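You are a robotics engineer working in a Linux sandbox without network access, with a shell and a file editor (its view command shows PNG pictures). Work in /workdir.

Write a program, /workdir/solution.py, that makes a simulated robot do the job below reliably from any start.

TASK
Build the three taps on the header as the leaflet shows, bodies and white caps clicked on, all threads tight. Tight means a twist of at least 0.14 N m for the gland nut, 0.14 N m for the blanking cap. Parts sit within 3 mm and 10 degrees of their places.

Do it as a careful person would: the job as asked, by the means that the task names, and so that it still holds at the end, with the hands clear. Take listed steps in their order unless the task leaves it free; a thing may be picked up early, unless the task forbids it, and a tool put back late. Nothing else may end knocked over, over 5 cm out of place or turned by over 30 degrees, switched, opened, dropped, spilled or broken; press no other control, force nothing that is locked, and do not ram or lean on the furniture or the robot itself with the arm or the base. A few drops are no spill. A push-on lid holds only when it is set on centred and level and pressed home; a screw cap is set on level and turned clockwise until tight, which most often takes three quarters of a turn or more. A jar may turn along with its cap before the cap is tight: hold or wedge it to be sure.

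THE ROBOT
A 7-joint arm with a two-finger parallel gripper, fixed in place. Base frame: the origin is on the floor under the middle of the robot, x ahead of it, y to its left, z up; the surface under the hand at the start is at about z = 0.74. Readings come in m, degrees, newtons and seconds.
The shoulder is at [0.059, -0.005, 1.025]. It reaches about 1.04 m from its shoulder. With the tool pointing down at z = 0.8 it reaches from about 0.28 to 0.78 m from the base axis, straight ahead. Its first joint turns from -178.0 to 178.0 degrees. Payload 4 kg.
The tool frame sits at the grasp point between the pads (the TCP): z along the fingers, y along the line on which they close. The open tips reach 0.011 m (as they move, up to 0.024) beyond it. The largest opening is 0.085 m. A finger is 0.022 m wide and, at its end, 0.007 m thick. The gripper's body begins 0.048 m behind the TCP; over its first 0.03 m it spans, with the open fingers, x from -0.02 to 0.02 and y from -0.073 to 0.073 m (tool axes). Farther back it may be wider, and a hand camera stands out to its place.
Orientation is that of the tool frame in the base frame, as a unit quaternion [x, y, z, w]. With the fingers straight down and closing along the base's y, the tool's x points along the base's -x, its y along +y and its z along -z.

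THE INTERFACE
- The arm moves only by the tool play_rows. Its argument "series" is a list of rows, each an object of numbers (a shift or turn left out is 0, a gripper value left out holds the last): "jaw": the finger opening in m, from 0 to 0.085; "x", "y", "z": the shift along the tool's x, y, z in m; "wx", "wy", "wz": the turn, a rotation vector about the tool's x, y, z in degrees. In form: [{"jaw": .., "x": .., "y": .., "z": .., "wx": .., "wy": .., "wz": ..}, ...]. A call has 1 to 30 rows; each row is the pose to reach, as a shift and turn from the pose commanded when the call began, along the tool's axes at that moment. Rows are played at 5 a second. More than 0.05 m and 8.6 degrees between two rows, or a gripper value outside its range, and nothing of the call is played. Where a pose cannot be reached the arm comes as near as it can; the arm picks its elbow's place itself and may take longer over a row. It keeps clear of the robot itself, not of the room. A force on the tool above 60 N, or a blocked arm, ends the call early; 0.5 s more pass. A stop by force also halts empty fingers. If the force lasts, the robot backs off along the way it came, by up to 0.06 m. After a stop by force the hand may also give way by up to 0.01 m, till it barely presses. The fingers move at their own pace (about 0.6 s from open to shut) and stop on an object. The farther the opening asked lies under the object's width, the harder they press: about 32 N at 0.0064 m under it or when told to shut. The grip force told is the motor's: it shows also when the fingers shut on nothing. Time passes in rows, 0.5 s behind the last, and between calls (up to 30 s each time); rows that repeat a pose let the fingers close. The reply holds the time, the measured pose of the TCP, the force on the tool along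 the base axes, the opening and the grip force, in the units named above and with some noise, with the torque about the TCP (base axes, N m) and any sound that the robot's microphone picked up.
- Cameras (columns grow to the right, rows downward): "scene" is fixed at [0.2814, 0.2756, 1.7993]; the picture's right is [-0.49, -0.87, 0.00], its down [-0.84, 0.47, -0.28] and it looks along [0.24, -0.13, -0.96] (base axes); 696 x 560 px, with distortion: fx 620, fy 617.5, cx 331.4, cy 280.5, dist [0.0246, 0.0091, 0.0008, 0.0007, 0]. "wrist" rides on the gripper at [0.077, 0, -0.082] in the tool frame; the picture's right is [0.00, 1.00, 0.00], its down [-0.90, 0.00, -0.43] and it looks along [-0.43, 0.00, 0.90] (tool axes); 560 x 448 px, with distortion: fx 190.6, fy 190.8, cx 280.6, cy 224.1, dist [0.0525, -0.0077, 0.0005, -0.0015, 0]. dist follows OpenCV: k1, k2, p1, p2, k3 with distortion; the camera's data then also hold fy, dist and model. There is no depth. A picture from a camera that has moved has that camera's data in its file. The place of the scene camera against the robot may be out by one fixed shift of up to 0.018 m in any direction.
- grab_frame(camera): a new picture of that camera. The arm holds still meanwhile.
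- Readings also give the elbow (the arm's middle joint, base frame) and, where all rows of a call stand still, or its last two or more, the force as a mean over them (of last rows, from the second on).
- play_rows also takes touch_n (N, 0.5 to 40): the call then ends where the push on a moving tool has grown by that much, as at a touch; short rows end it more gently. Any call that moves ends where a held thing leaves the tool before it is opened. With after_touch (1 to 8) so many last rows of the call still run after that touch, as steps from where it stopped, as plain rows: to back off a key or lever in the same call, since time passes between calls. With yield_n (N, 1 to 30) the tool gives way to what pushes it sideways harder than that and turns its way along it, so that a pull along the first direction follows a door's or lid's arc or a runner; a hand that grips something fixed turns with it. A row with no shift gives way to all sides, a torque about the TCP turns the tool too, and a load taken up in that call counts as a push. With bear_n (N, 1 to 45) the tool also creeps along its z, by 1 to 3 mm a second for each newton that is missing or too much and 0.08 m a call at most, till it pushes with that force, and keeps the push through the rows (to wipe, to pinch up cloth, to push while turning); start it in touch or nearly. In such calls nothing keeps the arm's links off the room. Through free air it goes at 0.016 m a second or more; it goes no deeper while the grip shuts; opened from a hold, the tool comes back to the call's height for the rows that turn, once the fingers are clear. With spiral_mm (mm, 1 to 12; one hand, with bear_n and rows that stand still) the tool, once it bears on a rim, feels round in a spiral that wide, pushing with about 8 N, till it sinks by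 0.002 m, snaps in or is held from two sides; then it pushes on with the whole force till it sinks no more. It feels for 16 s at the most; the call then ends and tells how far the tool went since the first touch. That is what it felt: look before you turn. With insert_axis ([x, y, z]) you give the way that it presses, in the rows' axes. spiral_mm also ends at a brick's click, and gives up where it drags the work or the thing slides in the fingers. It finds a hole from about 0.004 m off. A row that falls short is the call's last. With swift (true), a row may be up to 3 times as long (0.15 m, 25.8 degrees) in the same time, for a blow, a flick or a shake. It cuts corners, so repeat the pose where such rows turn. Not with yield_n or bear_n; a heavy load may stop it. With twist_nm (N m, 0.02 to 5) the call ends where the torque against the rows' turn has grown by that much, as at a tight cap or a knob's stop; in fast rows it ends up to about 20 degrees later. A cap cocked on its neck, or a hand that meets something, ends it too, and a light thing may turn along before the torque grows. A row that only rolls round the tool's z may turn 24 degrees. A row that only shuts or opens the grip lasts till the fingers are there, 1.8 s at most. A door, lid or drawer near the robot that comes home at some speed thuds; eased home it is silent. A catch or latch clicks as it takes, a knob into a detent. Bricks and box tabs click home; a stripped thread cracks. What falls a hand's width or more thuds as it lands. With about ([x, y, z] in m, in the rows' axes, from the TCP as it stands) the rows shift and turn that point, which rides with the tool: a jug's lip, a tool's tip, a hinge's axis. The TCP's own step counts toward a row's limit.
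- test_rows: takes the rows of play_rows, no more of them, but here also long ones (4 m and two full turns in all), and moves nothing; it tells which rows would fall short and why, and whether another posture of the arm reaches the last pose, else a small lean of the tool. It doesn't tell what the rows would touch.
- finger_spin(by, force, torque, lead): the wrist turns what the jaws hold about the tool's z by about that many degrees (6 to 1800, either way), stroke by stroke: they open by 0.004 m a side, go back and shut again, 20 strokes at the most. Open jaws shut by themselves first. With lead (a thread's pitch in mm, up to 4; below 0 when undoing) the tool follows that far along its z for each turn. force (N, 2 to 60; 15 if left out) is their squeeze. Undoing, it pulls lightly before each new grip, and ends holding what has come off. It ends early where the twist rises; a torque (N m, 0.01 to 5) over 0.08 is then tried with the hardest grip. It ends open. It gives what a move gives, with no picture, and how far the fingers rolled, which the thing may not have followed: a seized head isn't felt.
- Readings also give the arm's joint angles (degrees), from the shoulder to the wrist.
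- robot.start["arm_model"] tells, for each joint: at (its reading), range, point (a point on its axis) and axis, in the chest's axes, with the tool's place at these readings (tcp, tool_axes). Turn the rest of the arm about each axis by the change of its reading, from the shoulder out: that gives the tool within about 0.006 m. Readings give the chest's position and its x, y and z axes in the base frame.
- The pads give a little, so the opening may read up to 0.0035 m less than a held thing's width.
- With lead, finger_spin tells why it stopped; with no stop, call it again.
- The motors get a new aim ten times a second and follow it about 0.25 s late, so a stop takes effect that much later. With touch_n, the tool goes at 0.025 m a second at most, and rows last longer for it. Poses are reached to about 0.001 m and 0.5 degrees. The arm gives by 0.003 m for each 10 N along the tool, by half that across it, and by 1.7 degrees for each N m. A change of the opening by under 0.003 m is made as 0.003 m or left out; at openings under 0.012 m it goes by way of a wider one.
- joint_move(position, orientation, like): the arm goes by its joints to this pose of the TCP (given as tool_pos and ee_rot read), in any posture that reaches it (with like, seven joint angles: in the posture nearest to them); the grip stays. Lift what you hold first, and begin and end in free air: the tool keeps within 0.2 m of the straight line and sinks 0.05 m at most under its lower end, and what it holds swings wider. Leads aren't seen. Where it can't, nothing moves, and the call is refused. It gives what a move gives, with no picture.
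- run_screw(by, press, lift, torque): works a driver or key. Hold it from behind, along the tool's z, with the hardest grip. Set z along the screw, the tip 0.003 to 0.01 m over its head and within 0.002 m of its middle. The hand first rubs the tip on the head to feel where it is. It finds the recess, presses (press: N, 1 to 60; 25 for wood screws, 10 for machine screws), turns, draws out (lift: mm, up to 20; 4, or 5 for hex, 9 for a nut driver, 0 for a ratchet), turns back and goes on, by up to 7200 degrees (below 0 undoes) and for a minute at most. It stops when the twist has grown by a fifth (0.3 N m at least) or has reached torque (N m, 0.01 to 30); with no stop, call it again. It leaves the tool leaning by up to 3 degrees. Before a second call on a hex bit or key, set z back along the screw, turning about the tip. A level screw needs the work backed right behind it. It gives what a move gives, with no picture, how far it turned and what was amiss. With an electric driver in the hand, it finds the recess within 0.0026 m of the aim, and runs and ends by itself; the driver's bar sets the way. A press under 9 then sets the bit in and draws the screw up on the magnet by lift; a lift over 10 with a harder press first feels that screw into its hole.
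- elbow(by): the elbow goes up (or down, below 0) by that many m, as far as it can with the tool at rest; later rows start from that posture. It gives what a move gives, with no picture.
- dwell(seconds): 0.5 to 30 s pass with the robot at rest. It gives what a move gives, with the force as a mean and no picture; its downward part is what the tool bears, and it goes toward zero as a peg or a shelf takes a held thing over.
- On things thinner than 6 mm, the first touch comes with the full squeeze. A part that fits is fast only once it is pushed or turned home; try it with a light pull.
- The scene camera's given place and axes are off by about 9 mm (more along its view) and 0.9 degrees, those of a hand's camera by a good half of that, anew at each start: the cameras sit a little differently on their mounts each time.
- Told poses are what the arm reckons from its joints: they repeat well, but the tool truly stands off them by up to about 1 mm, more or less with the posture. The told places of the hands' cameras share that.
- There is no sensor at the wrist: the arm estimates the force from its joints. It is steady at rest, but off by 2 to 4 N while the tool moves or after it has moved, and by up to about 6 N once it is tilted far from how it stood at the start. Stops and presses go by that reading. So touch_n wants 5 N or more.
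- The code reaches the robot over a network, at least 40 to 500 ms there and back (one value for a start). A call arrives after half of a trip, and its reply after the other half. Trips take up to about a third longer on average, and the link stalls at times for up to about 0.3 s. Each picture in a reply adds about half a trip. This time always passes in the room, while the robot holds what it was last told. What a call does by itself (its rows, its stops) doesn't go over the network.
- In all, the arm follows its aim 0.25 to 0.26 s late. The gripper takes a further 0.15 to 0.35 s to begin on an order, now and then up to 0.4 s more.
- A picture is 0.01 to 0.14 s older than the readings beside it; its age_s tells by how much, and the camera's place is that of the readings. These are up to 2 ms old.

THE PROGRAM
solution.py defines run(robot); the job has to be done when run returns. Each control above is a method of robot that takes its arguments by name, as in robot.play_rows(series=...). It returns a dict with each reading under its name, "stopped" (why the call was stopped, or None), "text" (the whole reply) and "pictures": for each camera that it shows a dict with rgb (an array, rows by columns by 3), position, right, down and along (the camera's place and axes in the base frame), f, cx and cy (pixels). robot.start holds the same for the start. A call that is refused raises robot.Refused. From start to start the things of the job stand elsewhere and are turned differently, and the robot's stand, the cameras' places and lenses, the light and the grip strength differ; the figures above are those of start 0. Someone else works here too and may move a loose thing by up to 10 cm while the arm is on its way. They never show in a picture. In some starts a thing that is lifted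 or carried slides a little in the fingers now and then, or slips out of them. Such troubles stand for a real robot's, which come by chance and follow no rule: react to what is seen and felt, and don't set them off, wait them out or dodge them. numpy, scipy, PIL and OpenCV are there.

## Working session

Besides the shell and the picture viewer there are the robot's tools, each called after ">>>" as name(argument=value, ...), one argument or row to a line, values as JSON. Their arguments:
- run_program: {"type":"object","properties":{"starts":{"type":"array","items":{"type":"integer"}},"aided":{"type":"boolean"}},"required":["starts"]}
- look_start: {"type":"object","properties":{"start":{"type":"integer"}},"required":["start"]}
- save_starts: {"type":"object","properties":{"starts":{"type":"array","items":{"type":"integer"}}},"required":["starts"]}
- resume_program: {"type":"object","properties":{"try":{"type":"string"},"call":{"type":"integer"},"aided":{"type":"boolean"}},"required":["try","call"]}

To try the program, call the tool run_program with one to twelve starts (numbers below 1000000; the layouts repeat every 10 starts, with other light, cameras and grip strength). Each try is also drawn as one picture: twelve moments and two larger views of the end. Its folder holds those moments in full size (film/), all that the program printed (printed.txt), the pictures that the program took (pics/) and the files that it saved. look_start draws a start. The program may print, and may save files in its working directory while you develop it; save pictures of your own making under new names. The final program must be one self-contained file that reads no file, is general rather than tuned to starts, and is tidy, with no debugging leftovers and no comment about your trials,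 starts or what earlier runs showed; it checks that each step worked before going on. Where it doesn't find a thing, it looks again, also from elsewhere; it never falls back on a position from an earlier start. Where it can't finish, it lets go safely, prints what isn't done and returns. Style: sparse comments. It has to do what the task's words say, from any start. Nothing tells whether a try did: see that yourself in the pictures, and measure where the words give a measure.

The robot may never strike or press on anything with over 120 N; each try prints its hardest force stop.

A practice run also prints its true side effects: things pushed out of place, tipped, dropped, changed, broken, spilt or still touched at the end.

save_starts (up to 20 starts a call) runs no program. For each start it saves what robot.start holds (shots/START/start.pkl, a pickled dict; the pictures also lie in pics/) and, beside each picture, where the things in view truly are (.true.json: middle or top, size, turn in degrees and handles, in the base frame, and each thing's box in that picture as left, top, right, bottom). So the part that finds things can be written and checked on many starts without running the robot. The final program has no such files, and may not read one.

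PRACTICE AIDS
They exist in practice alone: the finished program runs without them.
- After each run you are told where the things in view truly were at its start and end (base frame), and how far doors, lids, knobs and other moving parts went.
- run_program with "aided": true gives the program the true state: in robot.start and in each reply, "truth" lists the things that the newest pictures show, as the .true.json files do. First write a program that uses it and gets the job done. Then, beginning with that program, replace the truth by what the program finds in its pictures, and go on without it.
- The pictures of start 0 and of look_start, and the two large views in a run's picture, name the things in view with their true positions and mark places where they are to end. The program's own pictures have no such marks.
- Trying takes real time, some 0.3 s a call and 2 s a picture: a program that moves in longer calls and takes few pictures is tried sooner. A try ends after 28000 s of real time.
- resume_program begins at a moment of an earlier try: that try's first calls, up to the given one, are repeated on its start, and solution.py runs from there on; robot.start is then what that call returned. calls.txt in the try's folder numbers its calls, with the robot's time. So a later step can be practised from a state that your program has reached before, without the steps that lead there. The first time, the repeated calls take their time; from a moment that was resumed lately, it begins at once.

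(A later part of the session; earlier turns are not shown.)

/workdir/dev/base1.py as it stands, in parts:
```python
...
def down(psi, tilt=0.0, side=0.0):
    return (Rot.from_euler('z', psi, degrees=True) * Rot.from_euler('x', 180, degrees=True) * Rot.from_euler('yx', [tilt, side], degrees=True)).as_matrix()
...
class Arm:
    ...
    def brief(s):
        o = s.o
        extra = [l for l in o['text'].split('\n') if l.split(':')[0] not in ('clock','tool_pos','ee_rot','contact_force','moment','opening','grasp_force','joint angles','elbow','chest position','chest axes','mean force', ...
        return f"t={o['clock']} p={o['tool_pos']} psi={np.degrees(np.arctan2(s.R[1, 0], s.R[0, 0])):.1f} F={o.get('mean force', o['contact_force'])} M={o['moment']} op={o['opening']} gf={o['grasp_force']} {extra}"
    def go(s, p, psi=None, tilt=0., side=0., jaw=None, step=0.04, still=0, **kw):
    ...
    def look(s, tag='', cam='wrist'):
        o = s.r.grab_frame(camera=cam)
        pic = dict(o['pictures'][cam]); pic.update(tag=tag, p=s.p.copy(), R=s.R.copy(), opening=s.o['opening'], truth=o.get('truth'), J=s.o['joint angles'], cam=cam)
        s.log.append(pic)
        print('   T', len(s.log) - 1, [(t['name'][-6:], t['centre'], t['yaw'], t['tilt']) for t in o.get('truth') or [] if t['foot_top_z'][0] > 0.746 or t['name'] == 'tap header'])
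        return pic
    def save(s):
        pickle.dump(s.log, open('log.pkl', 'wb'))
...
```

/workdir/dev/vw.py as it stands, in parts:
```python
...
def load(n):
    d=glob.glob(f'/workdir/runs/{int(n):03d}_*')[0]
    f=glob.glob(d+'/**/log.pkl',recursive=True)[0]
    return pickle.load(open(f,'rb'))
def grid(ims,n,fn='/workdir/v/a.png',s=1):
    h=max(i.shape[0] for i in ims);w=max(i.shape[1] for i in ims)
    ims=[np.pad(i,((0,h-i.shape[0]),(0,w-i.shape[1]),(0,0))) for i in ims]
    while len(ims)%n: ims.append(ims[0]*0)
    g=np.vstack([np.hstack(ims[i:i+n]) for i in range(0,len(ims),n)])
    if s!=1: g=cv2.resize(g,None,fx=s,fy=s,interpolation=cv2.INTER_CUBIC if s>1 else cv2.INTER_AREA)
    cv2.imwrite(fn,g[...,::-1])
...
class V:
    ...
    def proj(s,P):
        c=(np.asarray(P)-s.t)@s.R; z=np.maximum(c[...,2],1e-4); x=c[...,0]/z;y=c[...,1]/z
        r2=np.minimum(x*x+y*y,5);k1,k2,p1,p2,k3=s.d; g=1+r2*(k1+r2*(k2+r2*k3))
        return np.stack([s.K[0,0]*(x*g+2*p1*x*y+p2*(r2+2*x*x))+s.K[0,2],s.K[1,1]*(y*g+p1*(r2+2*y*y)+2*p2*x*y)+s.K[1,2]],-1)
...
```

```bash
cd /workdir; cat dev/e4.py; dev/pr 007 260 | grep -v '^   T' | head -70; dev/pr 011 400 | grep -v '^$' | head -30; python -c "
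import json,glob
for s in range(10):
    print('== start',s)
    seen={}
    for f in glob.glob(f'shots/{s}/pics/*.true.json')+glob.glob(f'shots/{s+10}/pics/*.true.json'):
        d=json.load(open(f))
        d=d if isinstance(d,list) else d.get('things',d)
        for t in d: seen[(t['name'],tuple(round(c,2) for c in t['centre']))]=t
    print('; '.join(f\"{k[0][-12:]} {t['centre'][0]:.3f},{t['centre'][1]:.3f},{t['yaw']:.0f}\" for k,t in sorted(seen.items())))
"
```

```text
def run(robot):
    a = Arm(robot)
    try:
        O = OUT[2]
        pick(a, (0.5252, 0.3721), 0.746, -90, 0.036, (0.035, 0.032), 'seal')
        hover(a, O, 0.8104 + 0.004 + 0.0016 + tip(0.036), -90, 'seal')
        a.z(0.778 + tip(0.036), step=0.002, touch_n=6); a.sync()
        leave(a, 0.05, 'seal')
        pick(a, (0.650, 0.3719), 0.7835, -90, 0.027, (0.024, 0.020), 'body')
        hover(a, O, 0.8104 + 0.004 + 0.039 + tip(0.027), -90, 'body')
        a.z(0.78 + 0.039 + tip(0.027), step=0.002, touch_n=6); a.sync()
        for f in (10, 18, 26, 34): a.play([{}] * 8, bear_n=f)
        a.z(a.cp[2]); a.sync()
        leave(a, 0.05, 'body')
        pick(a, (0.5202, -0.030), 0.7444 + 0.0345, -90, 0.0055, (0.0,), 'spindle')
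        hover(a, O, 0.842 + 0.004 + 0.0345 + tip(0.005), -90, 'spindle')
        a.z(0.80 + 0.0345 + tip(0.005), step=0.002, touch_n=6); a.sync()
        leave(a, 0.03, 'spindle')
        pick(a, (0.69414, -0.18115), 0.7444 + 0.003, -90, 0.036, (0.033, 0.029), 'nut')
        hover(a, O, 0.872 + 0.003 + tip(0.036), 0, 'nut')
        a.z(0.82 + tip(0.036), step=0.002, touch_n=6); a.sync(); a.look('nut on')
    finally:
        a.save()
----- seal
down 8 {} t=11.9 p=[0.5256, 0.3726, 0.7689] psi=-89.8 F=[0.87, 1.58, 0.12] M=[-0.2, 0.31, 0.03] op=0.0501 gf=0.2 []
jaw 0.035 3 {} t=13.6 p=[0.5257, 0.3726, 0.7692] psi=-89.8 F=[0.63, 1.7, 0.47] M=[-0.15, 0.4, -0.11] op=0.0356 gf=0.3 []
jaw 0.032 3 {} t=15.1 p=[0.5257, 0.3726, 0.7694] psi=-89.8 F=[0.86, 1.37, 0.71] M=[-0.15, 0.42, -0.13] op=0.032 gf=0.2 []
hover 2 {} t=25.5 p=[0.5904, 0.1261, 0.8391] psi=-89.8 F=[0.7, 0.45, 1.36] M=[0.08, 0.27, 0.16] op=0.0312 gf=0.1 []
 20 {'touch_n': 6} t=30.5 p=[0.5908, 0.126, 0.8097] psi=-89.8 F=[0.2, 1.5, 1.1] M=[-0.08, 0.23, -0.02] op=0.0316 gf=0.2 ["stopped in row 19: the force on the tool changed by as much as was asked; "]
sync 3 {} t=31.8 p=[0.591, 0.126, 0.8097] psi=-89.8 F=[0.43, 1.6, 0.79] M=[-0.07, 0.19, -0.02] op=0.0312 gf=0.0 []
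jaw 0.05 3 {} t=33.5 p=[0.5909, 0.126, 0.8097] psi=-89.8 F=[0.54, 1.63, 0.57] M=[-0.06, 0.21, -0.02] op=0.0504 gf=0.0 []
sync 3 {} t=34.8 p=[0.5909, 0.126, 0.8097] psi=-89.8 F=[0.54, 1.65, 0.54] M=[-0.09, 0.2, -0.02] op=0.0504 gf=0.2 []
----- body
down 8 {} t=47.3 p=[0.6501, 0.3719, 0.8075] psi=-90.4 F=[1.09, -0.1, 1.03] M=[0.18, 0.34, 0.05] op=0.0412 gf=0.1 []
jaw 0.024 3 {} t=49.0 p=[0.6502, 0.372, 0.8079] psi=-90.4 F=[1.03, -0.21, 1.21] M=[0.15, 0.28, 0.06] op=0.0268 gf=10.8 []
jaw 0.02 3 {} t=50.7 p=[0.6502, 0.372, 0.8079] psi=-90.4 F=[0.91, -0.32, 1.15] M=[0.14, 0.31, 0.06] op=0.0268 gf=29.6 []
hover 2 {} t=61.0 p=[0.5899, 0.1262, 0.8773] psi=-89.8 F=[-1.35, 2.47, -1.09] M=[-0.32, -0.14, 0.07] op=0.0268 gf=29.8 []
 18 {'touch_n': 6} t=64.5 p=[0.5903, 0.126, 0.8592] psi=-89.8 F=[-1.6, 0.0, 2.0] M=[-0.08, -0.13, 0.13] op=0.0268 gf=29.8 ["stopped in row 12: the force on the tool changed by as much as was asked; "]
sync 3 {} t=65.8 p=[0.5903, 0.126, 0.8592] psi=-89.8 F=[-1.56, 0.05, 1.92] M=[-0.04, -0.12, 0.13] op=0.0268 gf=29.6 []
 8 {'bear_n': 10} t=68.1 p=[0.5905, 0.1261, 0.859] psi=-89.8 F=[-2.25, -0.28, 8.42] M=[-0.11, -0.09, 0.13] op=0.0268 gf=29.9 []
 8 {'bear_n': 18} t=70.4 p=[0.59, 0.1258, 0.8573] psi=-89.8 F=[-4.87, -0.97, 15.92] M=[0.06, 0.13, 0.13] op=0.0268 gf=30.2 ['heard: snap']
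 8 {'bear_n': 26} t=72.9 p=[0.59, 0.1259, 0.8562] psi=-89.8 F=[-8.84, -1.92, 24.37] M=[0.14, 0.3, 0.11] op=0.0268 gf=30.7 []
 8 {'bear_n': 34} t=75.2 p=[0.59, 0.1259, 0.8562] psi=-89.8 F=[-11.53, -2.61, 32.63] M=[0.09, 0.44, 0.11] op=0.0268 gf=30.6 []
sync 3 {} t=77.5 p=[0.59, 0.126, 0.8562] psi=-89.8 F=[-12.2, -2.81, 34.78] M=[0.08, 0.45, 0.11] op=0.0268 gf=30.1 []
jaw 0.05 3 {} t=80.0 p=[0.59, 0.126, 0.8562] psi=-89.8 F=[-1.17, -0.17, 0.33] M=[0.19, 0.06, 0.14] op=0.0501 gf=0.0 []
sync 3 {} t=81.3 p=[0.59, 0.126, 0.8562] psi=-89.8 F=[-1.12, -0.19, 0.28] M=[0.19, 0.06, 0.13] op=0.0501 gf=0.1 []
----- spindle
down 8 {} t=92.7 p=[0.5198, -0.0302, 0.8034] psi=-90.1 F=[-0.09, -0.81, -0.81] M=[0.26, -0.02, 0.14] op=0.02 gf=0.1 []
jaw 0.0 3 {} t=94.4 p=[0.52, -0.0302, 0.8035] psi=-90.1 F=[-0.04, -0.77, -0.7] M=[0.26, -0.03, 0.13] op=0.0056 gf=37.3 []
hover 2 {} t=105.4 p=[0.5903, 0.1256, 0.9044] psi=-90.0 F=[0.3, -0.22, 0.44] M=[0.04, 0.29, -0.07] op=0.0056 gf=38.3 []
     truth 12 tap spindle [0.59, 0.126, 0.873] -90.0 1 [0.845, 0.902] [0.014, 0.014, 0.057]
 20 {'touch_n': 6} t=110.1 p=[0.5903, 0.1256, 0.8738] psi=-90.0 F=[-1.1, 0.1, 0.1] M=[0.19, -0.12, -0.07] op=0.0056 gf=37.4 ["stopped in row 19: the force on the tool changed by as much as was asked; "]
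sync 3 {} t=111.5 p=[0.5903, 0.1256, 0.8738] psi=-90.0 F=[-1.09, 0.06, -0.07] M=[0.19, -0.13, -0.07] op=0.0056 gf=38.6 []
jaw 0.03 3 {} t=113.2 p=[0.5904, 0.1256, 0.8738] psi=-90.0 F=[-0.88, 0.06, -0.19] M=[0.2, -0.12, -0.07] op=0.03 gf=0.0 []
sync 3 {} t=114.5 p=[0.5904, 0.1256, 0.8738] psi=-90.0 F=[-0.86, 0.06, -0.18] M=[0.2, -0.15, -0.07] op=0.03 gf=0.1 []
     truth 13 tap spindle [0.59, 0.126, 0.843] -90.0 0 [0.814, 0.871] [0.014, 0.014, 0.057]
     truth 14 tap spindle [0.59, 0.126, 0.843] -90.0 0 [0.814, 0.871] [0.014, 0.014, 0.057]
----- nut
     truth 15 tap spindle [0.59, 0.126, 0.843] -90.0 0 [0.814, 0.871] [0.014, 0.014, 0.057]
down 8 {} t=126.8 p=[0.6944, -0.1806, 0.7705] psi=-90.0 F=[1.03, 0.57, 1.49] M=[-0.06, 0.21, -0.02] op=0.0501 gf=0.0 []
jaw 0.033 3 {} t=128.3 p=[0.6944, -0.1806, 0.7704] psi=-90.0 F=[0.92, 0.64, 1.61] M=[-0.05, 0.2, -0.02] op=0.0328 gf=0.0 []
jaw 0.029 3 {} t=129.6 p=[0.6943, -0.1806, 0.7704] psi=-90.0 F=[0.83, 0.17, 1.24] M=[-0.04, 0.2, -0.01] op=0.0289 gf=0.1 []
     truth 16 tap spindle [0.59, 0.126, 0.843] -90.0 0 [0.814, 0.871] [0.014, 0.014, 0.057]
hover 2 {} t=140.3 p=[0.5907, 0.126, 0.8979] psi=0.2 F=[-1.78, 0.78, 1.56] M=[-0.06, -0.17, -0.12] op=0.0289 gf=0.0 []
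     truth 17 tap spindle [0.59, 0.126, 0.843] -90.0 0 [0.814, 0.871] [0.014, 0.014, 0.057]
 20 {'touch_n': 6} t=145.3 p=[0.5913, 0.1257, 0.8584] psi=0.2 F=[-1.8, -1.3, 0.6] M=[0.26, -0.21, -0.04] op=0.0289 gf=0.1 []
 8 {'touch_n': 6} t=147.0 p=[0.5911, 0.126, 0.8561] psi=0.2 F=[-0.7, -1.0, 1.7] M=[0.2, 0.06, -0.08] op=0.0289 gf=0.4 ["stopped in row 5: the force on the tool changed by as much as was asked; "]
sync 3 {} t=148.3 p=[0.5913, 0.126, 0.8562] psi=0.2 F=[-0.53, -0.91, 1.3] M=[0.2, 0.03, -0.08] op=0.0289 gf=0.3 []
     truth 18 tap spindle [0.59, 0.126, 0.843] -90.0 0 [0.814, 0.871] [0.014, 0.014, 0.057]
jaw 0.046 3 {} t=312.5 p=[0.5905, 0.1259, 0.853] psi=129.9 F=[0.99, 0.94, 1.39] M=[-0.04, 0.36, 0.06] op=0.0464 gf=0.1 []
SPIN t=333.5 p=[0.5902, 0.1262, 0.8596] psi=34.2 F=[0.51, -0.58, -0.41] M=[0.24, 0.32, -0.17] op=0.054 gf=0.0 ['fingers rolled: 120.0', 'strokes: 3', 'stopped: the twist at the wrist rose to the torque asked for']
sync 3 {} t=334.8 p=[0.5903, 0.1262, 0.8597] psi=34.2 F=[0.69, -0.5, -0.51] M=[0.23, 0.33, -0.16] op=0.054 gf=0.1 []
   T 0 [('header', [0.575, 0.17, 0.775], -90.0, 0), ('pindle', [0.59, 0.126, 0.843], -90.0, 0), ('nd nut', [0.59, 0.126, 0.841], 39.0, 0), ('p body', [0.569, 0.126, 0.819], -89.0, 0)]
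SPIN t=348.3 p=[0.5902, 0.1262, 0.8598] psi=21.6 F=[-0.02, 1.37, -0.08] M=[0.05, 0.1, -0.12] op=0.0543 gf=0.0 ['fingers rolled: 2.0', 'strokes: 2', 'stopped: the twist at the wrist rose to the torque asked for']
sync 3 {} t=349.6 p=[0.5903, 0.1262, 0.8599] psi=21.6 F=[0.07, 1.47, -0.04] M=[0.06, 0.1, -0.11] op=0.0543 gf=0.1 []
   T 1 [('header', [0.575, 0.17, 0.775], -90.0, 0), ('pindle', [0.59, 0.126, 0.843], -90.0, 0), ('nd nut', [0.59, 0.126, 0.841], 38.0, 0), ('p body', [0.569, 0.126, 0.819], -89.0, 0)]
jaw 0.0 3 {} t=356.2 p=[0.5903, 0.1258, 0.8589] psi=99.8 F=[0.1, -0.44, 0.98] M=[0.02, 0.42, -0.09] op=0.0364 gf=39.1 []
more 5 {} t=357.9 p=[0.5904, 0.1255, 0.8589] psi=97.1 F=[0.66, -0.62, 0.43] M=[0.17, 0.38, 0.17] op=0.036 gf=40.0 []
   T 2 [('header', [0.575, 0.17, 0.775], -90.0, 0), ('pindle', [0.59, 0.126, 0.843], -90.0, 0), ('nd nut', [0.59, 0.126, 0.841], 38.0, 0), ('p body', [0.569, 0.126, 0.819], -89.0, 0)]
more 5 {} t=359.9 p=[0.5904, 0.1254, 0.859] psi=94.0 F=[0.26, -1.29, 1.09] M=[0.16, 0.46, 0.13] op=0.0356 gf=39.8 []
more 5 {} t=361.6 p=[0.5903, 0.1258, 0.859] psi=91.6 F=[0.8, -0.94, -0.45] M=[0.35, 0.36, 0.58] op=0.0352 gf=39.5 []
   T 3 [('header', [0.575, 0.17, 0.775], -90.0, 0), ('pindle', [0.59, 0.126, 0.843], -90.0, 0), ('nd nut', [0.59, 0.126, 0.841], 37.0, 0), ('p body', [0.569, 0.126, 0.819], -89.0, 0)]
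more 5 {} t=363.6 p=[0.5903, 0.1263, 0.859] psi=89.6 F=[0.49, 0.56, 1.54] M=[0.22, 0.13, 0.95] op=0.0352 gf=39.8 []
more 5 {} t=365.3 p=[0.5903, 0.126, 0.8589] psi=86.5 F=[-0.28, -1.34, 1.63] M=[0.42, 0.05, 0.79] op=0.036 gf=39.0 []
   T 4 [('header', [0.575, 0.17, 0.775], -90.0, 0), ('pindle', [0.59, 0.126, 0.843], -90.0, 0), ('nd nut', [0.59, 0.126, 0.841], 37.0, 0), ('p body', [0.569, 0.126, 0.819], -90.0, 0)]
more 5 {} t=367.4 p=[0.5903, 0.126, 0.8588] psi=83.4 F=[-0.38, -0.18, 1.19] M=[0.12, 0.03, 0.73] op=0.0364 gf=39.7 []
more 5 {} t=369.1 p=[0.5903, 0.1258, 0.8587] psi=79.9 F=[-1.03, -0.12, 1.3] M=[0.03, 0.11, 0.65] op=0.0368 gf=39.8 []
   T 5 [('header', [0.575, 0.17, 0.775], -90.0, 0), ('pindle', [0.59, 0.126, 0.843], -90.0, 0), ('nd nut', [0.59, 0.126, 0.841], 37.0, 0), ('p body', [0.569, 0.126, 0.819], -90.0, 0)]
jaw 0.05 3 {} t=371.1 p=[0.5903, 0.1258, 0.8588] psi=78.9 F=[-1.07, 0.22, 0.48] M=[-0.02, 0.12, 0.11] op=0.0497 gf=0.0 []
sync 3 {} t=372.4 p=[0.5903, 0.1258, 0.8587] psi=78.9 F=[-1.1, 0.42, 0.24] M=[-0.01, 0.11, 0.12] op=0.0497 gf=0.1 []
   T 6 [('header', [0.575, 0.17, 0.775], -90.0, 0), ('pindle', [0.59, 0.126, 0.843], -90.0, 0), ('nd nut', [0.59, 0.126, 0.841], 37.0, 0), ('p body', [0.569, 0.126, 0.819], -89.0, 0)]
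   T 7 [('header', [0.575, 0.17, 0.775], -90.0, 0), ('pindle', [0.59, 0.126, 0.843], -90.0, 0), ('nd nut', [0.59, 0.126, 0.841], 37.0, 0), ('p body', [0.569, 0.126, 0.819], -89.0, 0)]
== start 0
 wing handle 0.646,-0.201,22; gland nut 0.794,-0.186,148; gland nut 0.796,0.008,-120; handle cap 0.650,-0.135,-168; handle cap 0.718,-0.036,170;  wing handle 0.706,-0.082,165; outlet seal 0.525,0.322,-90; outlet seal 0.525,0.402,-90; outlet seal 0.525,0.482,-90;  wing handle 0.787,-0.116,153; tap body 0.592,0.551,89; tap body 0.746,0.341,66; tap header 0.529,0.141,-11; tap spindle 0.520,-0.240,-90; tap spindle 0.520,-0.160,-90; tap spindle 0.520,-0.080,-90
== start 1
 wing handle 0.757,-0.122,173; gland nut 0.617,-0.200,177; gland nut 0.694,-0.181,-142; handle cap 0.770,-0.074,62; handle cap 0.769,0.015,23;  wing handle 0.639,-0.106,142; outlet seal 0.525,0.372,-90; outlet seal 0.525,0.452,-90; outlet seal 0.525,0.532,-90;  wing handle 0.701,0.056,64; tap body 0.557,0.603,-129; tap body 0.722,0.564,-7; tap header 0.575,0.170,-90; tap spindle 0.520,-0.190,-90; tap spindle 0.520,-0.110,-90; tap spindle 0.520,-0.030,-90
== start 2
 wing handle 0.721,-0.271,19; gland nut 0.650,-0.317,-173; gland nut 0.699,-0.383,76; handle cap 0.695,-0.141,158; handle cap 0.785,-0.291,-139;  wing handle 0.791,-0.223,12; outlet seal 0.521,0.171,-89; outlet seal 0.519,0.251,-89; outlet seal 0.517,0.331,-89;  wing handle 0.776,-0.135,-153; tap body 0.604,0.261,21; tap body 0.684,0.370,42; tap body 0.685,0.370,42; tap header 0.575,-0.030,-90; tap spindle 0.520,-0.390,-90; tap spindle 0.520,-0.310,-90; tap spindle 0.520,-0.230,-90
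== start 3
 wing handle 0.740,-0.442,27; gland nut 0.580,-0.410,-90; gland nut 0.747,-0.317,-95; handle cap 0.580,-0.348,-110; handle cap 0.750,-0.253,-102;  wing handle 0.636,-0.480,123; outlet seal 0.520,0.078,-91; outlet seal 0.522,0.158,-91; outlet seal 0.524,0.238,-91;  wing handle 0.690,-0.237,98; tap body 0.625,0.160,-11; tap body 0.713,0.268,-148; tap header 0.636,-0.090,-20; tap spindle 0.520,-0.490,-90; tap spindle 0.520,-0.410,-90; tap spindle 0.520,-0.330,-90
== start 4
 wing handle 0.580,-0.324,-86; gland nut 0.734,-0.148,83; gland nut 0.727,-0.086,134; handle cap 0.659,-0.244,-78; handle cap 0.754,-0.403,-78;  wing handle 0.609,-0.401,115; outlet seal 0.525,0.172,-90; outlet seal 0.525,0.252,-90; outlet seal 0.525,0.332,-90;  wing handle 0.679,-0.398,-106; tap body 0.601,0.245,-75; tap body 0.601,0.246,-75; tap body 0.703,0.342,-59; tap header 0.575,-0.030,-90; tap spindle 0.520,-0.390,-90; tap spindle 0.520,-0.310,-90; tap spindle 0.520,-0.230,-90
== start 5
 wing handle 0.703,-0.252,153; gland nut 0.670,-0.334,-1; gland nut 0.767,-0.390,-173; handle cap 0.704,-0.184,-103; handle cap 0.740,-0.435,-123;  wing handle 0.638,-0.404,82; outlet seal 0.519,0.091,-91; outlet seal 0.520,0.171,-91; outlet seal 0.521,0.251,-91;  wing handle 0.764,-0.484,162; tap body 0.596,0.157,-127; tap body 0.722,0.129,16; tap header 0.573,-0.132,-90; tap spindle 0.520,-0.490,-90; tap spindle 0.520,-0.410,-90; tap spindle 0.520,-0.330,-90
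== start 6
 wing handle 0.734,-0.339,121; gland nut 0.580,-0.230,-90; gland nut 0.636,-0.391,-122; handle cap 0.586,-0.320,131; handle cap 0.700,-0.143,-148;  wing handle 0.640,-0.230,-90; outlet seal 0.495,0.335,-87; outlet seal 0.500,0.256,-87; outlet seal 0.496,0.335,-87; outlet seal 0.505,0.176,-87;  wing handle 0.751,-0.115,115; tap body 0.605,0.225,164; tap body 0.632,0.365,75; tap header 0.659,0.003,-5; tap spindle 0.520,-0.390,-90; tap spindle 0.520,-0.310,-90; tap spindle 0.520,-0.230,-90
== start 7
 wing handle 0.739,-0.262,110; gland nut 0.580,-0.260,-90; gland nut 0.635,-0.341,71; handle cap 0.606,-0.207,-2; handle cap 0.794,-0.336,-26;  wing handle 0.715,-0.194,14; outlet seal 0.523,0.215,-88; outlet seal 0.520,0.295,-88; outlet seal 0.517,0.375,-88;  wing handle 0.684,-0.330,-90; tap body 0.607,0.443,-100; tap body 0.720,0.369,94; tap header 0.628,0.024,-3; tap spindle 0.520,-0.340,-90; tap spindle 0.520,-0.260,-90; tap spindle 0.520,-0.180,-90
== start 8
 wing handle 0.685,0.051,-74; gland nut 0.605,-0.137,63; gland nut 0.683,-0.211,-179; handle cap 0.728,0.041,-48; handle cap 0.791,0.046,25;  wing handle 0.788,-0.102,73; outlet seal 0.522,0.328,-88; outlet seal 0.518,0.408,-88; outlet seal 0.515,0.488,-88;  wing handle 0.725,-0.134,-82; tap body 0.601,0.510,58; tap body 0.745,0.498,62; tap body 0.746,0.498,62; tap header 0.575,0.120,-90; tap spindle 0.520,-0.240,-90; tap spindle 0.520,-0.160,-90; tap spindle 0.520,-0.080,-90
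== start 9
 wing handle 0.711,-0.320,176; gland nut 0.698,-0.129,6; gland nut 0.786,-0.363,-166; handle cap 0.751,-0.124,-176; handle cap 0.785,-0.120,-176;  wing handle 0.574,-0.311,37; outlet seal 0.516,0.180,-92; outlet seal 0.519,0.260,-92; outlet seal 0.521,0.340,-92;  wing handle 0.790,-0.272,140; tap body 0.654,0.378,6; tap body 0.751,0.217,130; tap header 0.575,-0.030,-90; tap spindle 0.520,-0.390,-90; tap spindle 0.520,-0.310,-90; tap spindle 0.520,-0.230,-90
```

View /workdir/start0/pics/000_scene.png

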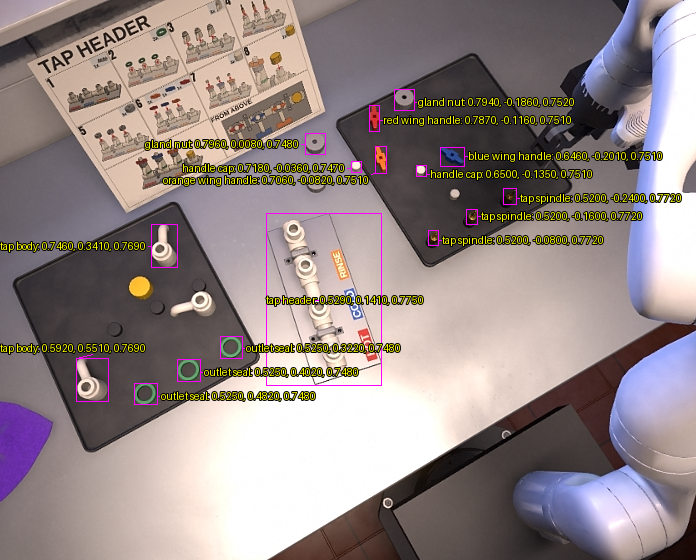

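```bash
cd /workdir; cat > dev/e9.py <<'EOF'
def run(robot):
    a = Arm(robot)
    try:
        a.go([0.55, -0.3, 0.99], -90, jaw=0.0)
        for y in (-0.42, -0.25, -0.08, 0.09, 0.26, 0.43):
            a.go([0.60, y, 0.96], 0, 10, still=2); a.look('survey')
        print(a.brief())
        a.go([0.66, 0.1, 0.96], 0, 50, still=2); a.look('leaflet')
    finally:
        a.save(); print('\n' * 2500)
EOF
cat dev/base1.py dev/e9.py > solution.py; python -c "
import sys; sys.path.insert(0,'dev')
from base1 import *
print(down(0,10)[:,2])"
```

```text
[ 1.73648178e-01 -1.20604166e-16 -9.84807753e-01]
```

>>> run_program(
  starts=[20,21,22,23,24,25,26,27,28,29],
  aided=true,
)

```text
start 20: the program ran to its end; ended at 26 s after 17 calls; force stops 0; side effects: none; picture: runs/012_start20/film.png
truly, at the start (base frame, m): tap header middle [0.529, 0.141, 0.775], turned -11.0 degrees; outlet seal middle [0.525, 0.482, 0.748], turned -90.0 degrees; tap spindle middle [0.52, -0.08, 0.772], turned -90.0 degrees; red wing handle middle [0.787, -0.116, 0.751], turned 153.0 degrees; outlet seal middle [0.525, 0.402, 0.748], turned -90.0 degrees; tap spindle middle [0.52, -0.16, 0.772], turned -90.0 degrees; blue wing handle middle [0.646, -0.201, 0.751], turned 22.0 degrees; outlet seal middle [0.525, 0.322, 0.748], turned -90.0 degrees; tap spindle middle [0.52, -0.24, 0.772], turned -90.0 degrees; orange wing handle middle [0.706, -0.082, 0.751], turned 165.0 degrees; tap body middle [0.746, 0.341, 0.769], turned 66.0 degrees; gland nut middle [0.796, 0.009, 0.748], turned -120.0 degrees; handle cap middle [0.65, -0.135, 0.751], turned -168.0 degrees; tap body middle [0.592, 0.551, 0.769], turned 89.0 degrees; gland nut middle [0.794, -0.186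, 0.752], turned 148.0 degrees; handle cap middle [0.718, -0.036, 0.747], turned 170.0 degrees
truly, at the end (base frame, m): tap header middle [0.529, 0.141, 0.775], turned -11.0 degrees; outlet seal middle [0.525, 0.482, 0.748], turned -90.0 degrees; tap spindle middle [0.52, -0.08, 0.772], turned -90.0 degrees; red wing handle middle [0.787, -0.116, 0.751], turned 153.0 degrees; outlet seal middle [0.525, 0.402, 0.748], turned -90.0 degrees; tap spindle middle [0.52, -0.16, 0.772], turned -90.0 degrees; blue wing handle middle [0.646, -0.201, 0.751], turned 22.0 degrees; outlet seal middle [0.525, 0.322, 0.748], turned -90.0 degrees; tap spindle middle [0.52, -0.24, 0.772], turned -90.0 degrees; orange wing handle middle [0.706, -0.082, 0.751], turned 165.0 degrees; tap body middle [0.746, 0.341, 0.769], turned 66.0 degrees; gland nut middle [0.796, 0.009, 0.748], turned -120.0 degrees; handle cap middle [0.65, -0.135, 0.751], turned -168.0 degrees; tap body middle [0.592, 0.551, 0.769], turned 89.0 degrees; gland nut middle [0.794, -0.186, 0.752], turned 148.0 degrees; handle cap middle [0.718, -0.036, 0.747], turned 170.0 degrees

start 21: the program ran to its end; ended at 24 s after 16 calls; force stops 0; side effects: none; picture: runs/012_start21/film.png
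truly, at the start (base frame, m): tap header middle [0.575, 0.17, 0.775], turned -90.0 degrees; outlet seal middle [0.525, 0.532, 0.748], turned -90.0 degrees; tap spindle middle [0.52, -0.03, 0.772], turned -90.0 degrees; red wing handle middle [0.701, 0.056, 0.747], turned 64.0 degrees; outlet seal middle [0.525, 0.452, 0.748], turned -90.0 degrees; tap spindle middle [0.52, -0.11, 0.772], turned -90.0 degrees; blue wing handle middle [0.757, -0.122, 0.751], turned 173.0 degrees; outlet seal middle [0.525, 0.372, 0.748], turned -90.0 degrees; tap spindle middle [0.52, -0.19, 0.772], turned -90.0 degrees; orange wing handle middle [0.639, -0.106, 0.751], turned 142.0 degrees; tap body middle [0.557, 0.603, 0.769], turned -129.0 degrees; gland nut middle [0.617, -0.2, 0.752], turned 177.0 degrees; handle cap middle [0.769, 0.015, 0.747], turned 23.0 degrees; tap body middle [0.722, 0.564, 0.769], turned -7.0 degrees; gland nut middle [0.694, -0.181, 0.752], turned -142.0 degrees; handle cap middle [0.77, -0.074, 0.751], turned 62.0 degrees
truly, at the end (base frame, m): tap header middle [0.575, 0.17, 0.775], turned -90.0 degrees; outlet seal middle [0.525, 0.532, 0.748], turned -90.0 degrees; red wing handle middle [0.701, 0.056, 0.747], turned 64.0 degrees; outlet seal middle [0.525, 0.452, 0.748], turned -90.0 degrees; tap spindle middle [0.52, -0.11, 0.772], turned -90.0 degrees; blue wing handle middle [0.757, -0.122, 0.751], turned 173.0 degrees; outlet seal middle [0.525, 0.372, 0.748], turned -90.0 degrees; tap spindle middle [0.52, -0.19, 0.772], turned -90.0 degrees; orange wing handle middle [0.639, -0.106, 0.751], turned 142.0 degrees; tap body middle [0.557, 0.603, 0.769], turned -129.0 degrees; gland nut middle [0.617, -0.2, 0.752], turned 177.0 degrees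; handle cap middle [0.769, 0.015, 0.747], turned 23.0 degrees; tap body middle [0.722, 0.564, 0.769], turned -7.0 degrees; gland nut middle [0.694, -0.181, 0.752], turned -142.0 degrees; handle cap middle [0.77, -0.074, 0.751], turned 62.0 degrees; tap body middle [0.629, 0.372, 0.769], turned -90.0 degrees

start 22: the program ran to its end; ended at 26 s after 16 calls; force stops 0; side effects: none; picture: runs/012_start22/film.png
truly, at the start (base frame, m): tap header middle [0.575, -0.03, 0.775], turned -90.0 degrees; outlet seal middle [0.517, 0.331, 0.748], turned -89.0 degrees; tap spindle middle [0.52, -0.23, 0.772], turned -90.0 degrees; red wing handle middle [0.776, -0.135, 0.747], turned -153.0 degrees; outlet seal middle [0.519, 0.251, 0.748], turned -89.0 degrees; tap spindle middle [0.52, -0.31, 0.772], turned -90.0 degrees; blue wing handle middle [0.721, -0.271, 0.751], turned 19.0 degrees; outlet seal middle [0.521, 0.171, 0.748], turned -89.0 degrees; tap spindle middle [0.52, -0.39, 0.772], turned -90.0 degrees; orange wing handle middle [0.791, -0.223, 0.751], turned 12.0 degrees; tap body middle [0.684, 0.37, 0.769], turned 42.0 degrees; gland nut middle [0.699, -0.383, 0.752], turned 76.0 degrees; handle cap middle [0.785, -0.291, 0.751], turned -139.0 degrees; tap body middle [0.604, 0.261, 0.769], turned 21.0 degrees; gland nut middle [0.65, -0.317, 0.752], turned -173.0 degrees; handle cap middle [0.695, -0.141, 0.747], turned 158.0 degrees
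truly, at the end (base frame, m): tap header middle [0.575, -0.03, 0.775], turned -90.0 degrees; outlet seal middle [0.517, 0.331, 0.748], turned -89.0 degrees; tap spindle middle [0.52, -0.23, 0.772], turned -90.0 degrees; red wing handle middle [0.776, -0.135, 0.747], turned -153.0 degrees; outlet seal middle [0.519, 0.251, 0.748], turned -89.0 degrees; tap spindle middle [0.52, -0.31, 0.772], turned -90.0 degrees; blue wing handle middle [0.721, -0.271, 0.751], turned 19.0 degrees; outlet seal middle [0.521, 0.171, 0.748], turned -89.0 degrees; tap spindle middle [0.52, -0.39, 0.772], turned -90.0 degrees; orange wing handle middle [0.791, -0.223, 0.751], turned 12.0 degrees; tap body middle [0.684, 0.37, 0.769], turned 42.0 degrees; gland nut middle [0.699, -0.383, 0.752], turned 76.0 degrees; handle cap middle [0.785, -0.291, 0.751], turned -139.0 degrees; tap body middle [0.604, 0.261, 0.769], turned 21.0 degrees; gland nut middle [0.65, -0.317, 0.752], turned -173.0 degrees; handle cap middle [0.695, -0.141, 0.747], turned 158.0 degrees

start 23: the program ran to its end; ended at 29 s after 17 calls; force stops 0; side effects: none; picture: runs/012_start23/film.png
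truly, at the start (base frame, m): tap header middle [0.636, -0.09, 0.775], turned -20.0 degrees; outlet seal middle [0.524, 0.238, 0.748], turned -91.0 degrees; tap spindle middle [0.52, -0.33, 0.772], turned -90.0 degrees; red wing handle middle [0.69, -0.237, 0.747], turned 98.0 degrees; outlet seal middle [0.522, 0.158, 0.748], turned -91.0 degrees; tap spindle middle [0.52, -0.41, 0.772], turned -90.0 degrees; blue wing handle middle [0.74, -0.442, 0.751], turned 27.0 degrees; outlet seal middle [0.52, 0.078, 0.748], turned -91.0 degrees; tap spindle middle [0.52, -0.49, 0.772], turned -90.0 degrees; orange wing handle middle [0.636, -0.48, 0.751], turned 123.0 degrees; tap body middle [0.713, 0.268, 0.769], turned -148.0 degrees; gland nut middle [0.747, -0.317, 0.752], turned -95.0 degrees; handle cap middle [0.75, -0.253, 0.747], turned -102.0 degrees; tap body middle [0.625, 0.16, 0.769], turned -11.0 degrees; gland nut middle [0.58, -0.41, 0.752], turned -90.0 degrees; handle cap middle [0.58, -0.348, 0.751], turned -110.0 degrees
truly, at the end (base frame, m): tap header middle [0.636, -0.09, 0.775], turned -20.0 degrees; outlet seal middle [0.524, 0.238, 0.748], turned -91.0 degrees; tap spindle middle [0.52, -0.33, 0.772], turned -90.0 degrees; red wing handle middle [0.69, -0.237, 0.747], turned 98.0 degrees; outlet seal middle [0.522, 0.158, 0.748], turned -91.0 degrees; tap spindle middle [0.52, -0.41, 0.772], turned -90.0 degrees; blue wing handle middle [0.74, -0.442, 0.751], turned 27.0 degrees; outlet seal middle [0.52, 0.078, 0.748], turned -91.0 degrees; tap spindle middle [0.52, -0.49, 0.772], turned -90.0 degrees; orange wing handle middle [0.636, -0.48, 0.751], turned 123.0 degrees; tap body middle [0.713, 0.268, 0.769], turned -148.0 degrees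; gland nut middle [0.747, -0.317, 0.752], turned -95.0 degrees; handle cap middle [0.75, -0.253, 0.747], turned -102.0 degrees; tap body middle [0.625, 0.16, 0.769], turned -11.0 degrees; gland nut middle [0.58, -0.41, 0.752], turned -90.0 degrees; handle cap middle [0.58, -0.348, 0.751], turned -110.0 degrees

start 24: the program ran to its end; ended at 29 s after 17 calls; force stops 0; side effects: none; picture: runs/012_start24/film.png
truly, at the start (base frame, m): tap header middle [0.575, -0.03, 0.775], turned -90.0 degrees; outlet seal middle [0.525, 0.332, 0.748], turned -90.0 degrees; tap spindle middle [0.52, -0.23, 0.772], turned -90.0 degrees; red wing handle middle [0.679, -0.398, 0.751], turned -106.0 degrees; outlet seal middle [0.525, 0.252, 0.748], turned -90.0 degrees; tap spindle middle [0.52, -0.31, 0.772], turned -90.0 degrees; blue wing handle middle [0.58, -0.324, 0.751], turned -86.0 degrees; outlet seal middle [0.525, 0.172, 0.748], turned -90.0 degrees; tap spindle middle [0.52, -0.39, 0.772], turned -90.0 degrees; orange wing handle middle [0.609, -0.401, 0.751], turned 115.0 degrees; tap body middle [0.703, 0.342, 0.769], turned -59.0 degrees; gland nut middle [0.734, -0.147, 0.748], turned 83.0 degrees; handle cap middle [0.659, -0.244, 0.751], turned -78.0 degrees; tap body middle [0.601, 0.246, 0.769], turned -75.0 degrees; gland nut middle [0.727, -0.086, 0.748], turned 134.0 degrees; handle cap middle [0.754, -0.403, 0.751], turned -78.0 degrees
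truly, at the end (base frame, m): tap header middle [0.575, -0.03, 0.775], turned -90.0 degrees; tap spindle middle [0.52, -0.23, 0.772], turned -90.0 degrees; red wing handle middle [0.679, -0.398, 0.751], turned -106.0 degrees; tap spindle middle [0.52, -0.31, 0.772], turned -90.0 degrees; blue wing handle middle [0.58, -0.324, 0.751], turned -86.0 degrees; outlet seal middle [0.525, 0.172, 0.748], turned -90.0 degrees; tap spindle middle [0.52, -0.39, 0.772], turned -90.0 degrees; orange wing handle middle [0.609, -0.401, 0.751], turned 115.0 degrees; tap body middle [0.703, 0.342, 0.769], turned -59.0 degrees; gland nut middle [0.734, -0.147, 0.748], turned 83.0 degrees; handle cap middle [0.659, -0.244, 0.751], turned -78.0 degrees; tap body middle [0.601, 0.246, 0.769], turned -75.0 degrees; gland nut middle [0.727, -0.086, 0.748], turned 134.0 degrees; handle cap middle [0.754, -0.403, 0.751], turned -78.0 degrees; tap body middle [0.725, 0.068, 0.765], turned -144.0 degrees; gland nut middle [0.79, -0.255, 0.752], turned -112.0 degrees

start 25: the program ran to its end; ended at 31 s after 17 calls; force stops 0; side effects: none; picture: runs/012_start25/film.png
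truly, at the start (base frame, m): tap header middle [0.573, -0.132, 0.775], turned -90.0 degrees; outlet seal middle [0.521, 0.251, 0.748], turned -91.0 degrees; tap spindle middle [0.52, -0.33, 0.772], turned -90.0 degrees; red wing handle middle [0.764, -0.484, 0.751], turned 162.0 degrees; outlet seal middle [0.52, 0.171, 0.748], turned -91.0 degrees; tap spindle middle [0.52, -0.41, 0.772], turned -90.0 degrees; blue wing handle middle [0.703, -0.251, 0.747], turned 153.0 degrees; outlet seal middle [0.519, 0.091, 0.748], turned -91.0 degrees; tap spindle middle [0.52, -0.49, 0.772], turned -90.0 degrees; orange wing handle middle [0.638, -0.404, 0.751], turned 82.0 degrees; tap body middle [0.722, 0.13, 0.769], turned 16.0 degrees; gland nut middle [0.767, -0.39, 0.752], turned -173.0 degrees; handle cap middle [0.704, -0.184, 0.747], turned -103.0 degrees; tap body middle [0.596, 0.158, 0.769], turned -127.0 degrees; gland nut middle [0.67, -0.334, 0.752], turned -1.0 degrees; handle cap middle [0.74, -0.435, 0.751], turned -123.0 degrees
truly, at the end (base frame, m): tap header middle [0.573, -0.132, 0.775], turned -90.0 degrees; outlet seal middle [0.521, 0.251, 0.748], turned -91.0 degrees; tap spindle middle [0.52, -0.33, 0.772], turned -90.0 degrees; red wing handle middle [0.764, -0.484, 0.751], turned 162.0 degrees; outlet seal middle [0.52, 0.171, 0.748], turned -91.0 degrees; tap spindle middle [0.52, -0.41, 0.772], turned -90.0 degrees; blue wing handle middle [0.703, -0.251, 0.747], turned 153.0 degrees; tap spindle middle [0.52, -0.49, 0.772], turned -90.0 degrees; orange wing handle middle [0.638, -0.404, 0.751], turned 82.0 degrees; tap body middle [0.722, 0.13, 0.769], turned 16.0 degrees; gland nut middle [0.767, -0.39, 0.752], turned -173.0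 degrees; handle cap middle [0.704, -0.184, 0.747], turned -103.0 degrees; tap body middle [0.596, 0.158, 0.769], turned -127.0 degrees; gland nut middle [0.67, -0.334, 0.752], turned -1.0 degrees; handle cap middle [0.74, -0.435, 0.751], turned -123.0 degrees; tap body middle [0.74, -0.09, 0.765], turned -68.0 degrees

start 26: the program ran to its end; ended at 21 s after 16 calls; force stops 0; side effects: none; picture: runs/012_start26/film.png
truly, at the start (base frame, m): tap header middle [0.659, 0.003, 0.775], turned -5.0 degrees; outlet seal middle [0.496, 0.335, 0.748], turned -87.0 degrees; tap spindle middle [0.52, -0.23, 0.772], turned -90.0 degrees; red wing handle middle [0.751, -0.116, 0.747], turned 115.0 degrees; outlet seal middle [0.5, 0.255, 0.748], turned -87.0 degrees; tap spindle middle [0.52, -0.31, 0.772], turned -90.0 degrees; blue wing handle middle [0.734, -0.339, 0.751], turned 121.0 degrees; outlet seal middle [0.505, 0.176, 0.748], turned -87.0 degrees; tap spindle middle [0.52, -0.39, 0.772], turned -90.0 degrees; orange wing handle middle [0.64, -0.23, 0.751], turned -90.0 degrees; tap body middle [0.632, 0.365, 0.769], turned 75.0 degrees; gland nut middle [0.58, -0.23, 0.752], turned -90.0 degrees; handle cap middle [0.7, -0.144, 0.747], turned -148.0 degrees; tap body middle [0.605, 0.225, 0.77], turned 164.0 degrees; gland nut middle [0.636, -0.391, 0.752], turned -122.0 degrees; handle cap middle [0.586, -0.32, 0.751], turned 131.0 degrees
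truly, at the end (base frame, m): tap header middle [0.659, 0.003, 0.775], turned -5.0 degrees; outlet seal middle [0.496, 0.335, 0.748], turned -87.0 degrees; tap spindle middle [0.52, -0.23, 0.772], turned -90.0 degrees; red wing handle middle [0.751, -0.116, 0.747], turned 115.0 degrees; outlet seal middle [0.5, 0.255, 0.748], turned -87.0 degrees; tap spindle middle [0.52, -0.31, 0.772], turned -90.0 degrees; blue wing handle middle [0.734, -0.339, 0.751], turned 121.0 degrees; outlet seal middle [0.505, 0.176, 0.748], turned -87.0 degrees; tap spindle middle [0.52, -0.39, 0.772], turned -90.0 degrees; orange wing handle middle [0.64, -0.23, 0.751], turned -90.0 degrees; tap body middle [0.632, 0.365, 0.769], turned 75.0 degrees; gland nut middle [0.58, -0.23, 0.752], turned -90.0 degrees; handle cap middle [0.7, -0.144, 0.747], turned -148.0 degrees; tap body middle [0.605, 0.225, 0.77], turned 164.0 degrees; gland nut middle [0.636, -0.391, 0.752], turned -122.0 degrees; handle cap middle [0.586, -0.32, 0.751], turned 131.0 degrees

start 27: the program ran to its end; ended at 22 s after 16 calls; force stops 0; side effects: none; picture: runs/012_start27/film.png
truly, at the start (base frame, m): tap header middle [0.628, 0.024, 0.775], turned -3.0 degrees; outlet seal middle [0.517, 0.375, 0.748], turned -88.0 degrees; tap spindle middle [0.52, -0.18, 0.772], turned -90.0 degrees; red wing handle middle [0.684, -0.33, 0.751], turned -90.0 degrees; outlet seal middle [0.52, 0.295, 0.748], turned -88.0 degrees; tap spindle middle [0.52, -0.26, 0.772], turned -90.0 degrees; blue wing handle middle [0.739, -0.262, 0.751], turned 110.0 degrees; outlet seal middle [0.523, 0.215, 0.748], turned -88.0 degrees; tap spindle middle [0.52, -0.34, 0.772], turned -90.0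 degrees; orange wing handle middle [0.715, -0.194, 0.751], turned 14.0 degrees; tap body middle [0.607, 0.443, 0.769], turned -100.0 degrees; gland nut middle [0.635, -0.341, 0.752], turned 71.0 degrees; handle cap middle [0.794, -0.336, 0.751], turned -26.0 degrees; tap body middle [0.72, 0.37, 0.769], turned 94.0 degrees; gland nut middle [0.58, -0.26, 0.752], turned -90.0 degrees; handle cap middle [0.606, -0.207, 0.751], turned -2.0 degrees
truly, at the end (base frame, m): tap header middle [0.628, 0.024, 0.775], turned -3.0 degrees; outlet seal middle [0.517, 0.375, 0.748], turned -88.0 degrees; tap spindle middle [0.52, -0.18, 0.772], turned -90.0 degrees; red wing handle middle [0.684, -0.33, 0.751], turned -90.0 degrees; outlet seal middle [0.52, 0.295, 0.748], turned -88.0 degrees; tap spindle middle [0.52, -0.26, 0.772], turned -90.0 degrees; blue wing handle middle [0.739, -0.262, 0.751], turned 110.0 degrees; outlet seal middle [0.523, 0.215, 0.748], turned -88.0 degrees; tap spindle middle [0.52, -0.34, 0.772], turned -90.0 degrees; orange wing handle middle [0.715, -0.194, 0.751], turned 14.0 degrees; tap body middle [0.607, 0.443, 0.769], turned -100.0 degrees; gland nut middle [0.635, -0.341, 0.752], turned 71.0 degrees; handle cap middle [0.794, -0.336, 0.751], turned -26.0 degrees; tap body middle [0.72, 0.37, 0.769], turned 94.0 degrees; gland nut middle [0.58, -0.26, 0.752], turned -90.0 degrees; handle cap middle [0.606, -0.207, 0.751], turned -2.0 degrees

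start 28: the program ran to its end; ended at 28 s after 17 calls; force stops 0; side effects: none; picture: runs/012_start28/film.png
truly, at the start (base frame, m): tap header middle [0.575, 0.12, 0.775], turned -90.0 degrees; outlet seal middle [0.515, 0.488, 0.748], turned -87.0 degrees; tap spindle middle [0.52, -0.08, 0.772], turned -90.0 degrees; red wing handle middle [0.725, -0.134, 0.751], turned -82.0 degrees; outlet seal middle [0.518, 0.408, 0.748], turned -87.0 degrees; tap spindle middle [0.52, -0.16, 0.772], turned -90.0 degrees; blue wing handle middle [0.685, 0.051, 0.747], turned -74.0 degrees; outlet seal middle [0.522, 0.329, 0.748], turned -87.0 degrees; tap spindle middle [0.52, -0.24, 0.772], turned -90.0 degrees; orange wing handle middle [0.788, -0.102, 0.751], turned 73.0 degrees; tap body middle [0.601, 0.51, 0.77], turned 58.0 degrees; gland nut middle [0.605, -0.137, 0.752], turned 63.0 degrees; handle cap middle [0.728, 0.041, 0.747], turned -48.0 degrees; tap body middle [0.745, 0.498, 0.769], turned 62.0 degrees; gland nut middle [0.683, -0.211, 0.752], turned -179.0 degrees; handle cap middle [0.791, 0.047, 0.747], turned 25.0 degrees
truly, at the end (base frame, m): tap header middle [0.575, 0.12, 0.775], turned -90.0 degrees; outlet seal middle [0.515, 0.488, 0.748], turned -87.0 degrees; tap spindle middle [0.52, -0.08, 0.772], turned -90.0 degrees; red wing handle middle [0.725, -0.134, 0.751], turned -82.0 degrees; outlet seal middle [0.518, 0.408, 0.748], turned -87.0 degrees; tap spindle middle [0.52, -0.16, 0.772], turned -90.0 degrees; blue wing handle middle [0.685, 0.051, 0.747], turned -74.0 degrees; outlet seal middle [0.522, 0.329, 0.748], turned -87.0 degrees; tap spindle middle [0.52, -0.24, 0.772], turned -90.0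 degrees; orange wing handle middle [0.788, -0.102, 0.751], turned 73.0 degrees; tap body middle [0.601, 0.51, 0.77], turned 58.0 degrees; gland nut middle [0.605, -0.137, 0.752], turned 63.0 degrees; handle cap middle [0.728, 0.041, 0.747], turned -48.0 degrees; tap body middle [0.745, 0.498, 0.769], turned 62.0 degrees; gland nut middle [0.683, -0.211, 0.752], turned -179.0 degrees; handle cap middle [0.791, 0.047, 0.747], turned 25.0 degrees

start 29: the program ran to its end; ended at 21 s after 16 calls; force stops 0; side effects: none; picture: runs/012_start29/film.png
truly, at the start (base frame, m): tap header middle [0.575, -0.03, 0.775], turned -90.0 degrees; outlet seal middle [0.521, 0.34, 0.748], turned -92.0 degrees; tap spindle middle [0.52, -0.23, 0.772], turned -90.0 degrees; red wing handle middle [0.79, -0.272, 0.751], turned 140.0 degrees; outlet seal middle [0.519, 0.26, 0.748], turned -92.0 degrees; tap spindle middle [0.52, -0.31, 0.772], turned -90.0 degrees; blue wing handle middle [0.711, -0.32, 0.751], turned 176.0 degrees; outlet seal middle [0.516, 0.18, 0.748], turned -92.0 degrees; tap spindle middle [0.52, -0.39, 0.772], turned -90.0 degrees; orange wing handle middle [0.574, -0.311, 0.751], turned 37.0 degrees; tap body middle [0.654, 0.378, 0.769], turned 6.0 degrees; gland nut middle [0.698, -0.129, 0.748], turned 6.0 degrees; handle cap middle [0.751, -0.124, 0.747], turned -176.0 degrees; tap body middle [0.751, 0.217, 0.769], turned 130.0 degrees; gland nut middle [0.786, -0.363, 0.752], turned -166.0 degrees; handle cap middle [0.785, -0.12, 0.747], turned -176.0 degrees
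truly, at the end (base frame, m): tap header middle [0.575, -0.03, 0.775], turned -90.0 degrees; outlet seal middle [0.521, 0.34, 0.748], turned -92.0 degrees; tap spindle middle [0.52, -0.23, 0.772], turned -90.0 degrees; red wing handle middle [0.79, -0.272, 0.751], turned 140.0 degrees; outlet seal middle [0.519, 0.26, 0.748], turned -92.0 degrees; tap spindle middle [0.52, -0.31, 0.772], turned -90.0 degrees; blue wing handle middle [0.711, -0.32, 0.751], turned 176.0 degrees; outlet seal middle [0.516, 0.18, 0.748], turned -92.0 degrees; tap spindle middle [0.52, -0.39, 0.772], turned -90.0 degrees; orange wing handle middle [0.574, -0.311, 0.751], turned 37.0 degrees; tap body middle [0.654, 0.378, 0.769], turned 6.0 degrees; gland nut middle [0.698, -0.129, 0.748], turned 6.0 degrees; handle cap middle [0.751, -0.124, 0.747], turned -176.0 degrees; tap body middle [0.751, 0.217, 0.769], turned 130.0 degrees; gland nut middle [0.786, -0.363, 0.752], turned -166.0 degrees; handle cap middle [0.785, -0.12, 0.747], turned -176.0 degrees
```

```bash
ls /workdir/runs
```

```text
002_start5
003_start1
004_start1
005_start1
006_start1
007_start1
008_start1
009_start1
010_start1
011_start1
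012_start20
012_start21
012_start22
012_start23
012_start24
012_start25
012_start26
012_start27
012_start28
012_start29
```

```bash
cd /workdir/dev; cat >> vw.py <<'EOF'
def loads(n,s):
    return pickle.load(open(glob.glob(f'/workdir/runs/{int(n):03d}_start{s}/**/log.pkl',recursive=True)[0],'rb'))
EOF
python - <<'EOF'
from vw import *
L=loads(12,20); grid([p['rgb'][::1,::-1] if 0 else p['rgb'] for p in L[:6]],3)
ims=[]
for s in range(20,30):
    L=loads(12,s); acc=0;W=0
    for p in L[:6]:
        v=V(p); X=np.arange(.9,.36,-.0015);Y=np.arange(.72,-.62,-.0015)
        Q=np.stack(np.broadcast_arrays(X[:,None],Y[None,:],.755),-1); uv=v.proj(Q).astype(np.float32)
        m=np.ones((448,560),np.float32); cv2.fillPoly(m,[np.array([(0,448),(130,330),(250,222),(310,222),(430,330),(560,448)])],0)
        w=cv2.remap(m,uv[...,0],uv[...,1],1)*np.exp(-((Q[...,1]-v.t[1])/.06)**2)+1e-30
        acc=acc+w[...,None]*cv2.remap(v.rgb,uv[...,0],uv[...,1],cv2.INTER_CUBIC);W=W+w
    ims.append(np.uint8(acc/W[...,None]))
grid(ims,2,'/workdir/v/b.png')
EOF
```

```text
(no output)
```

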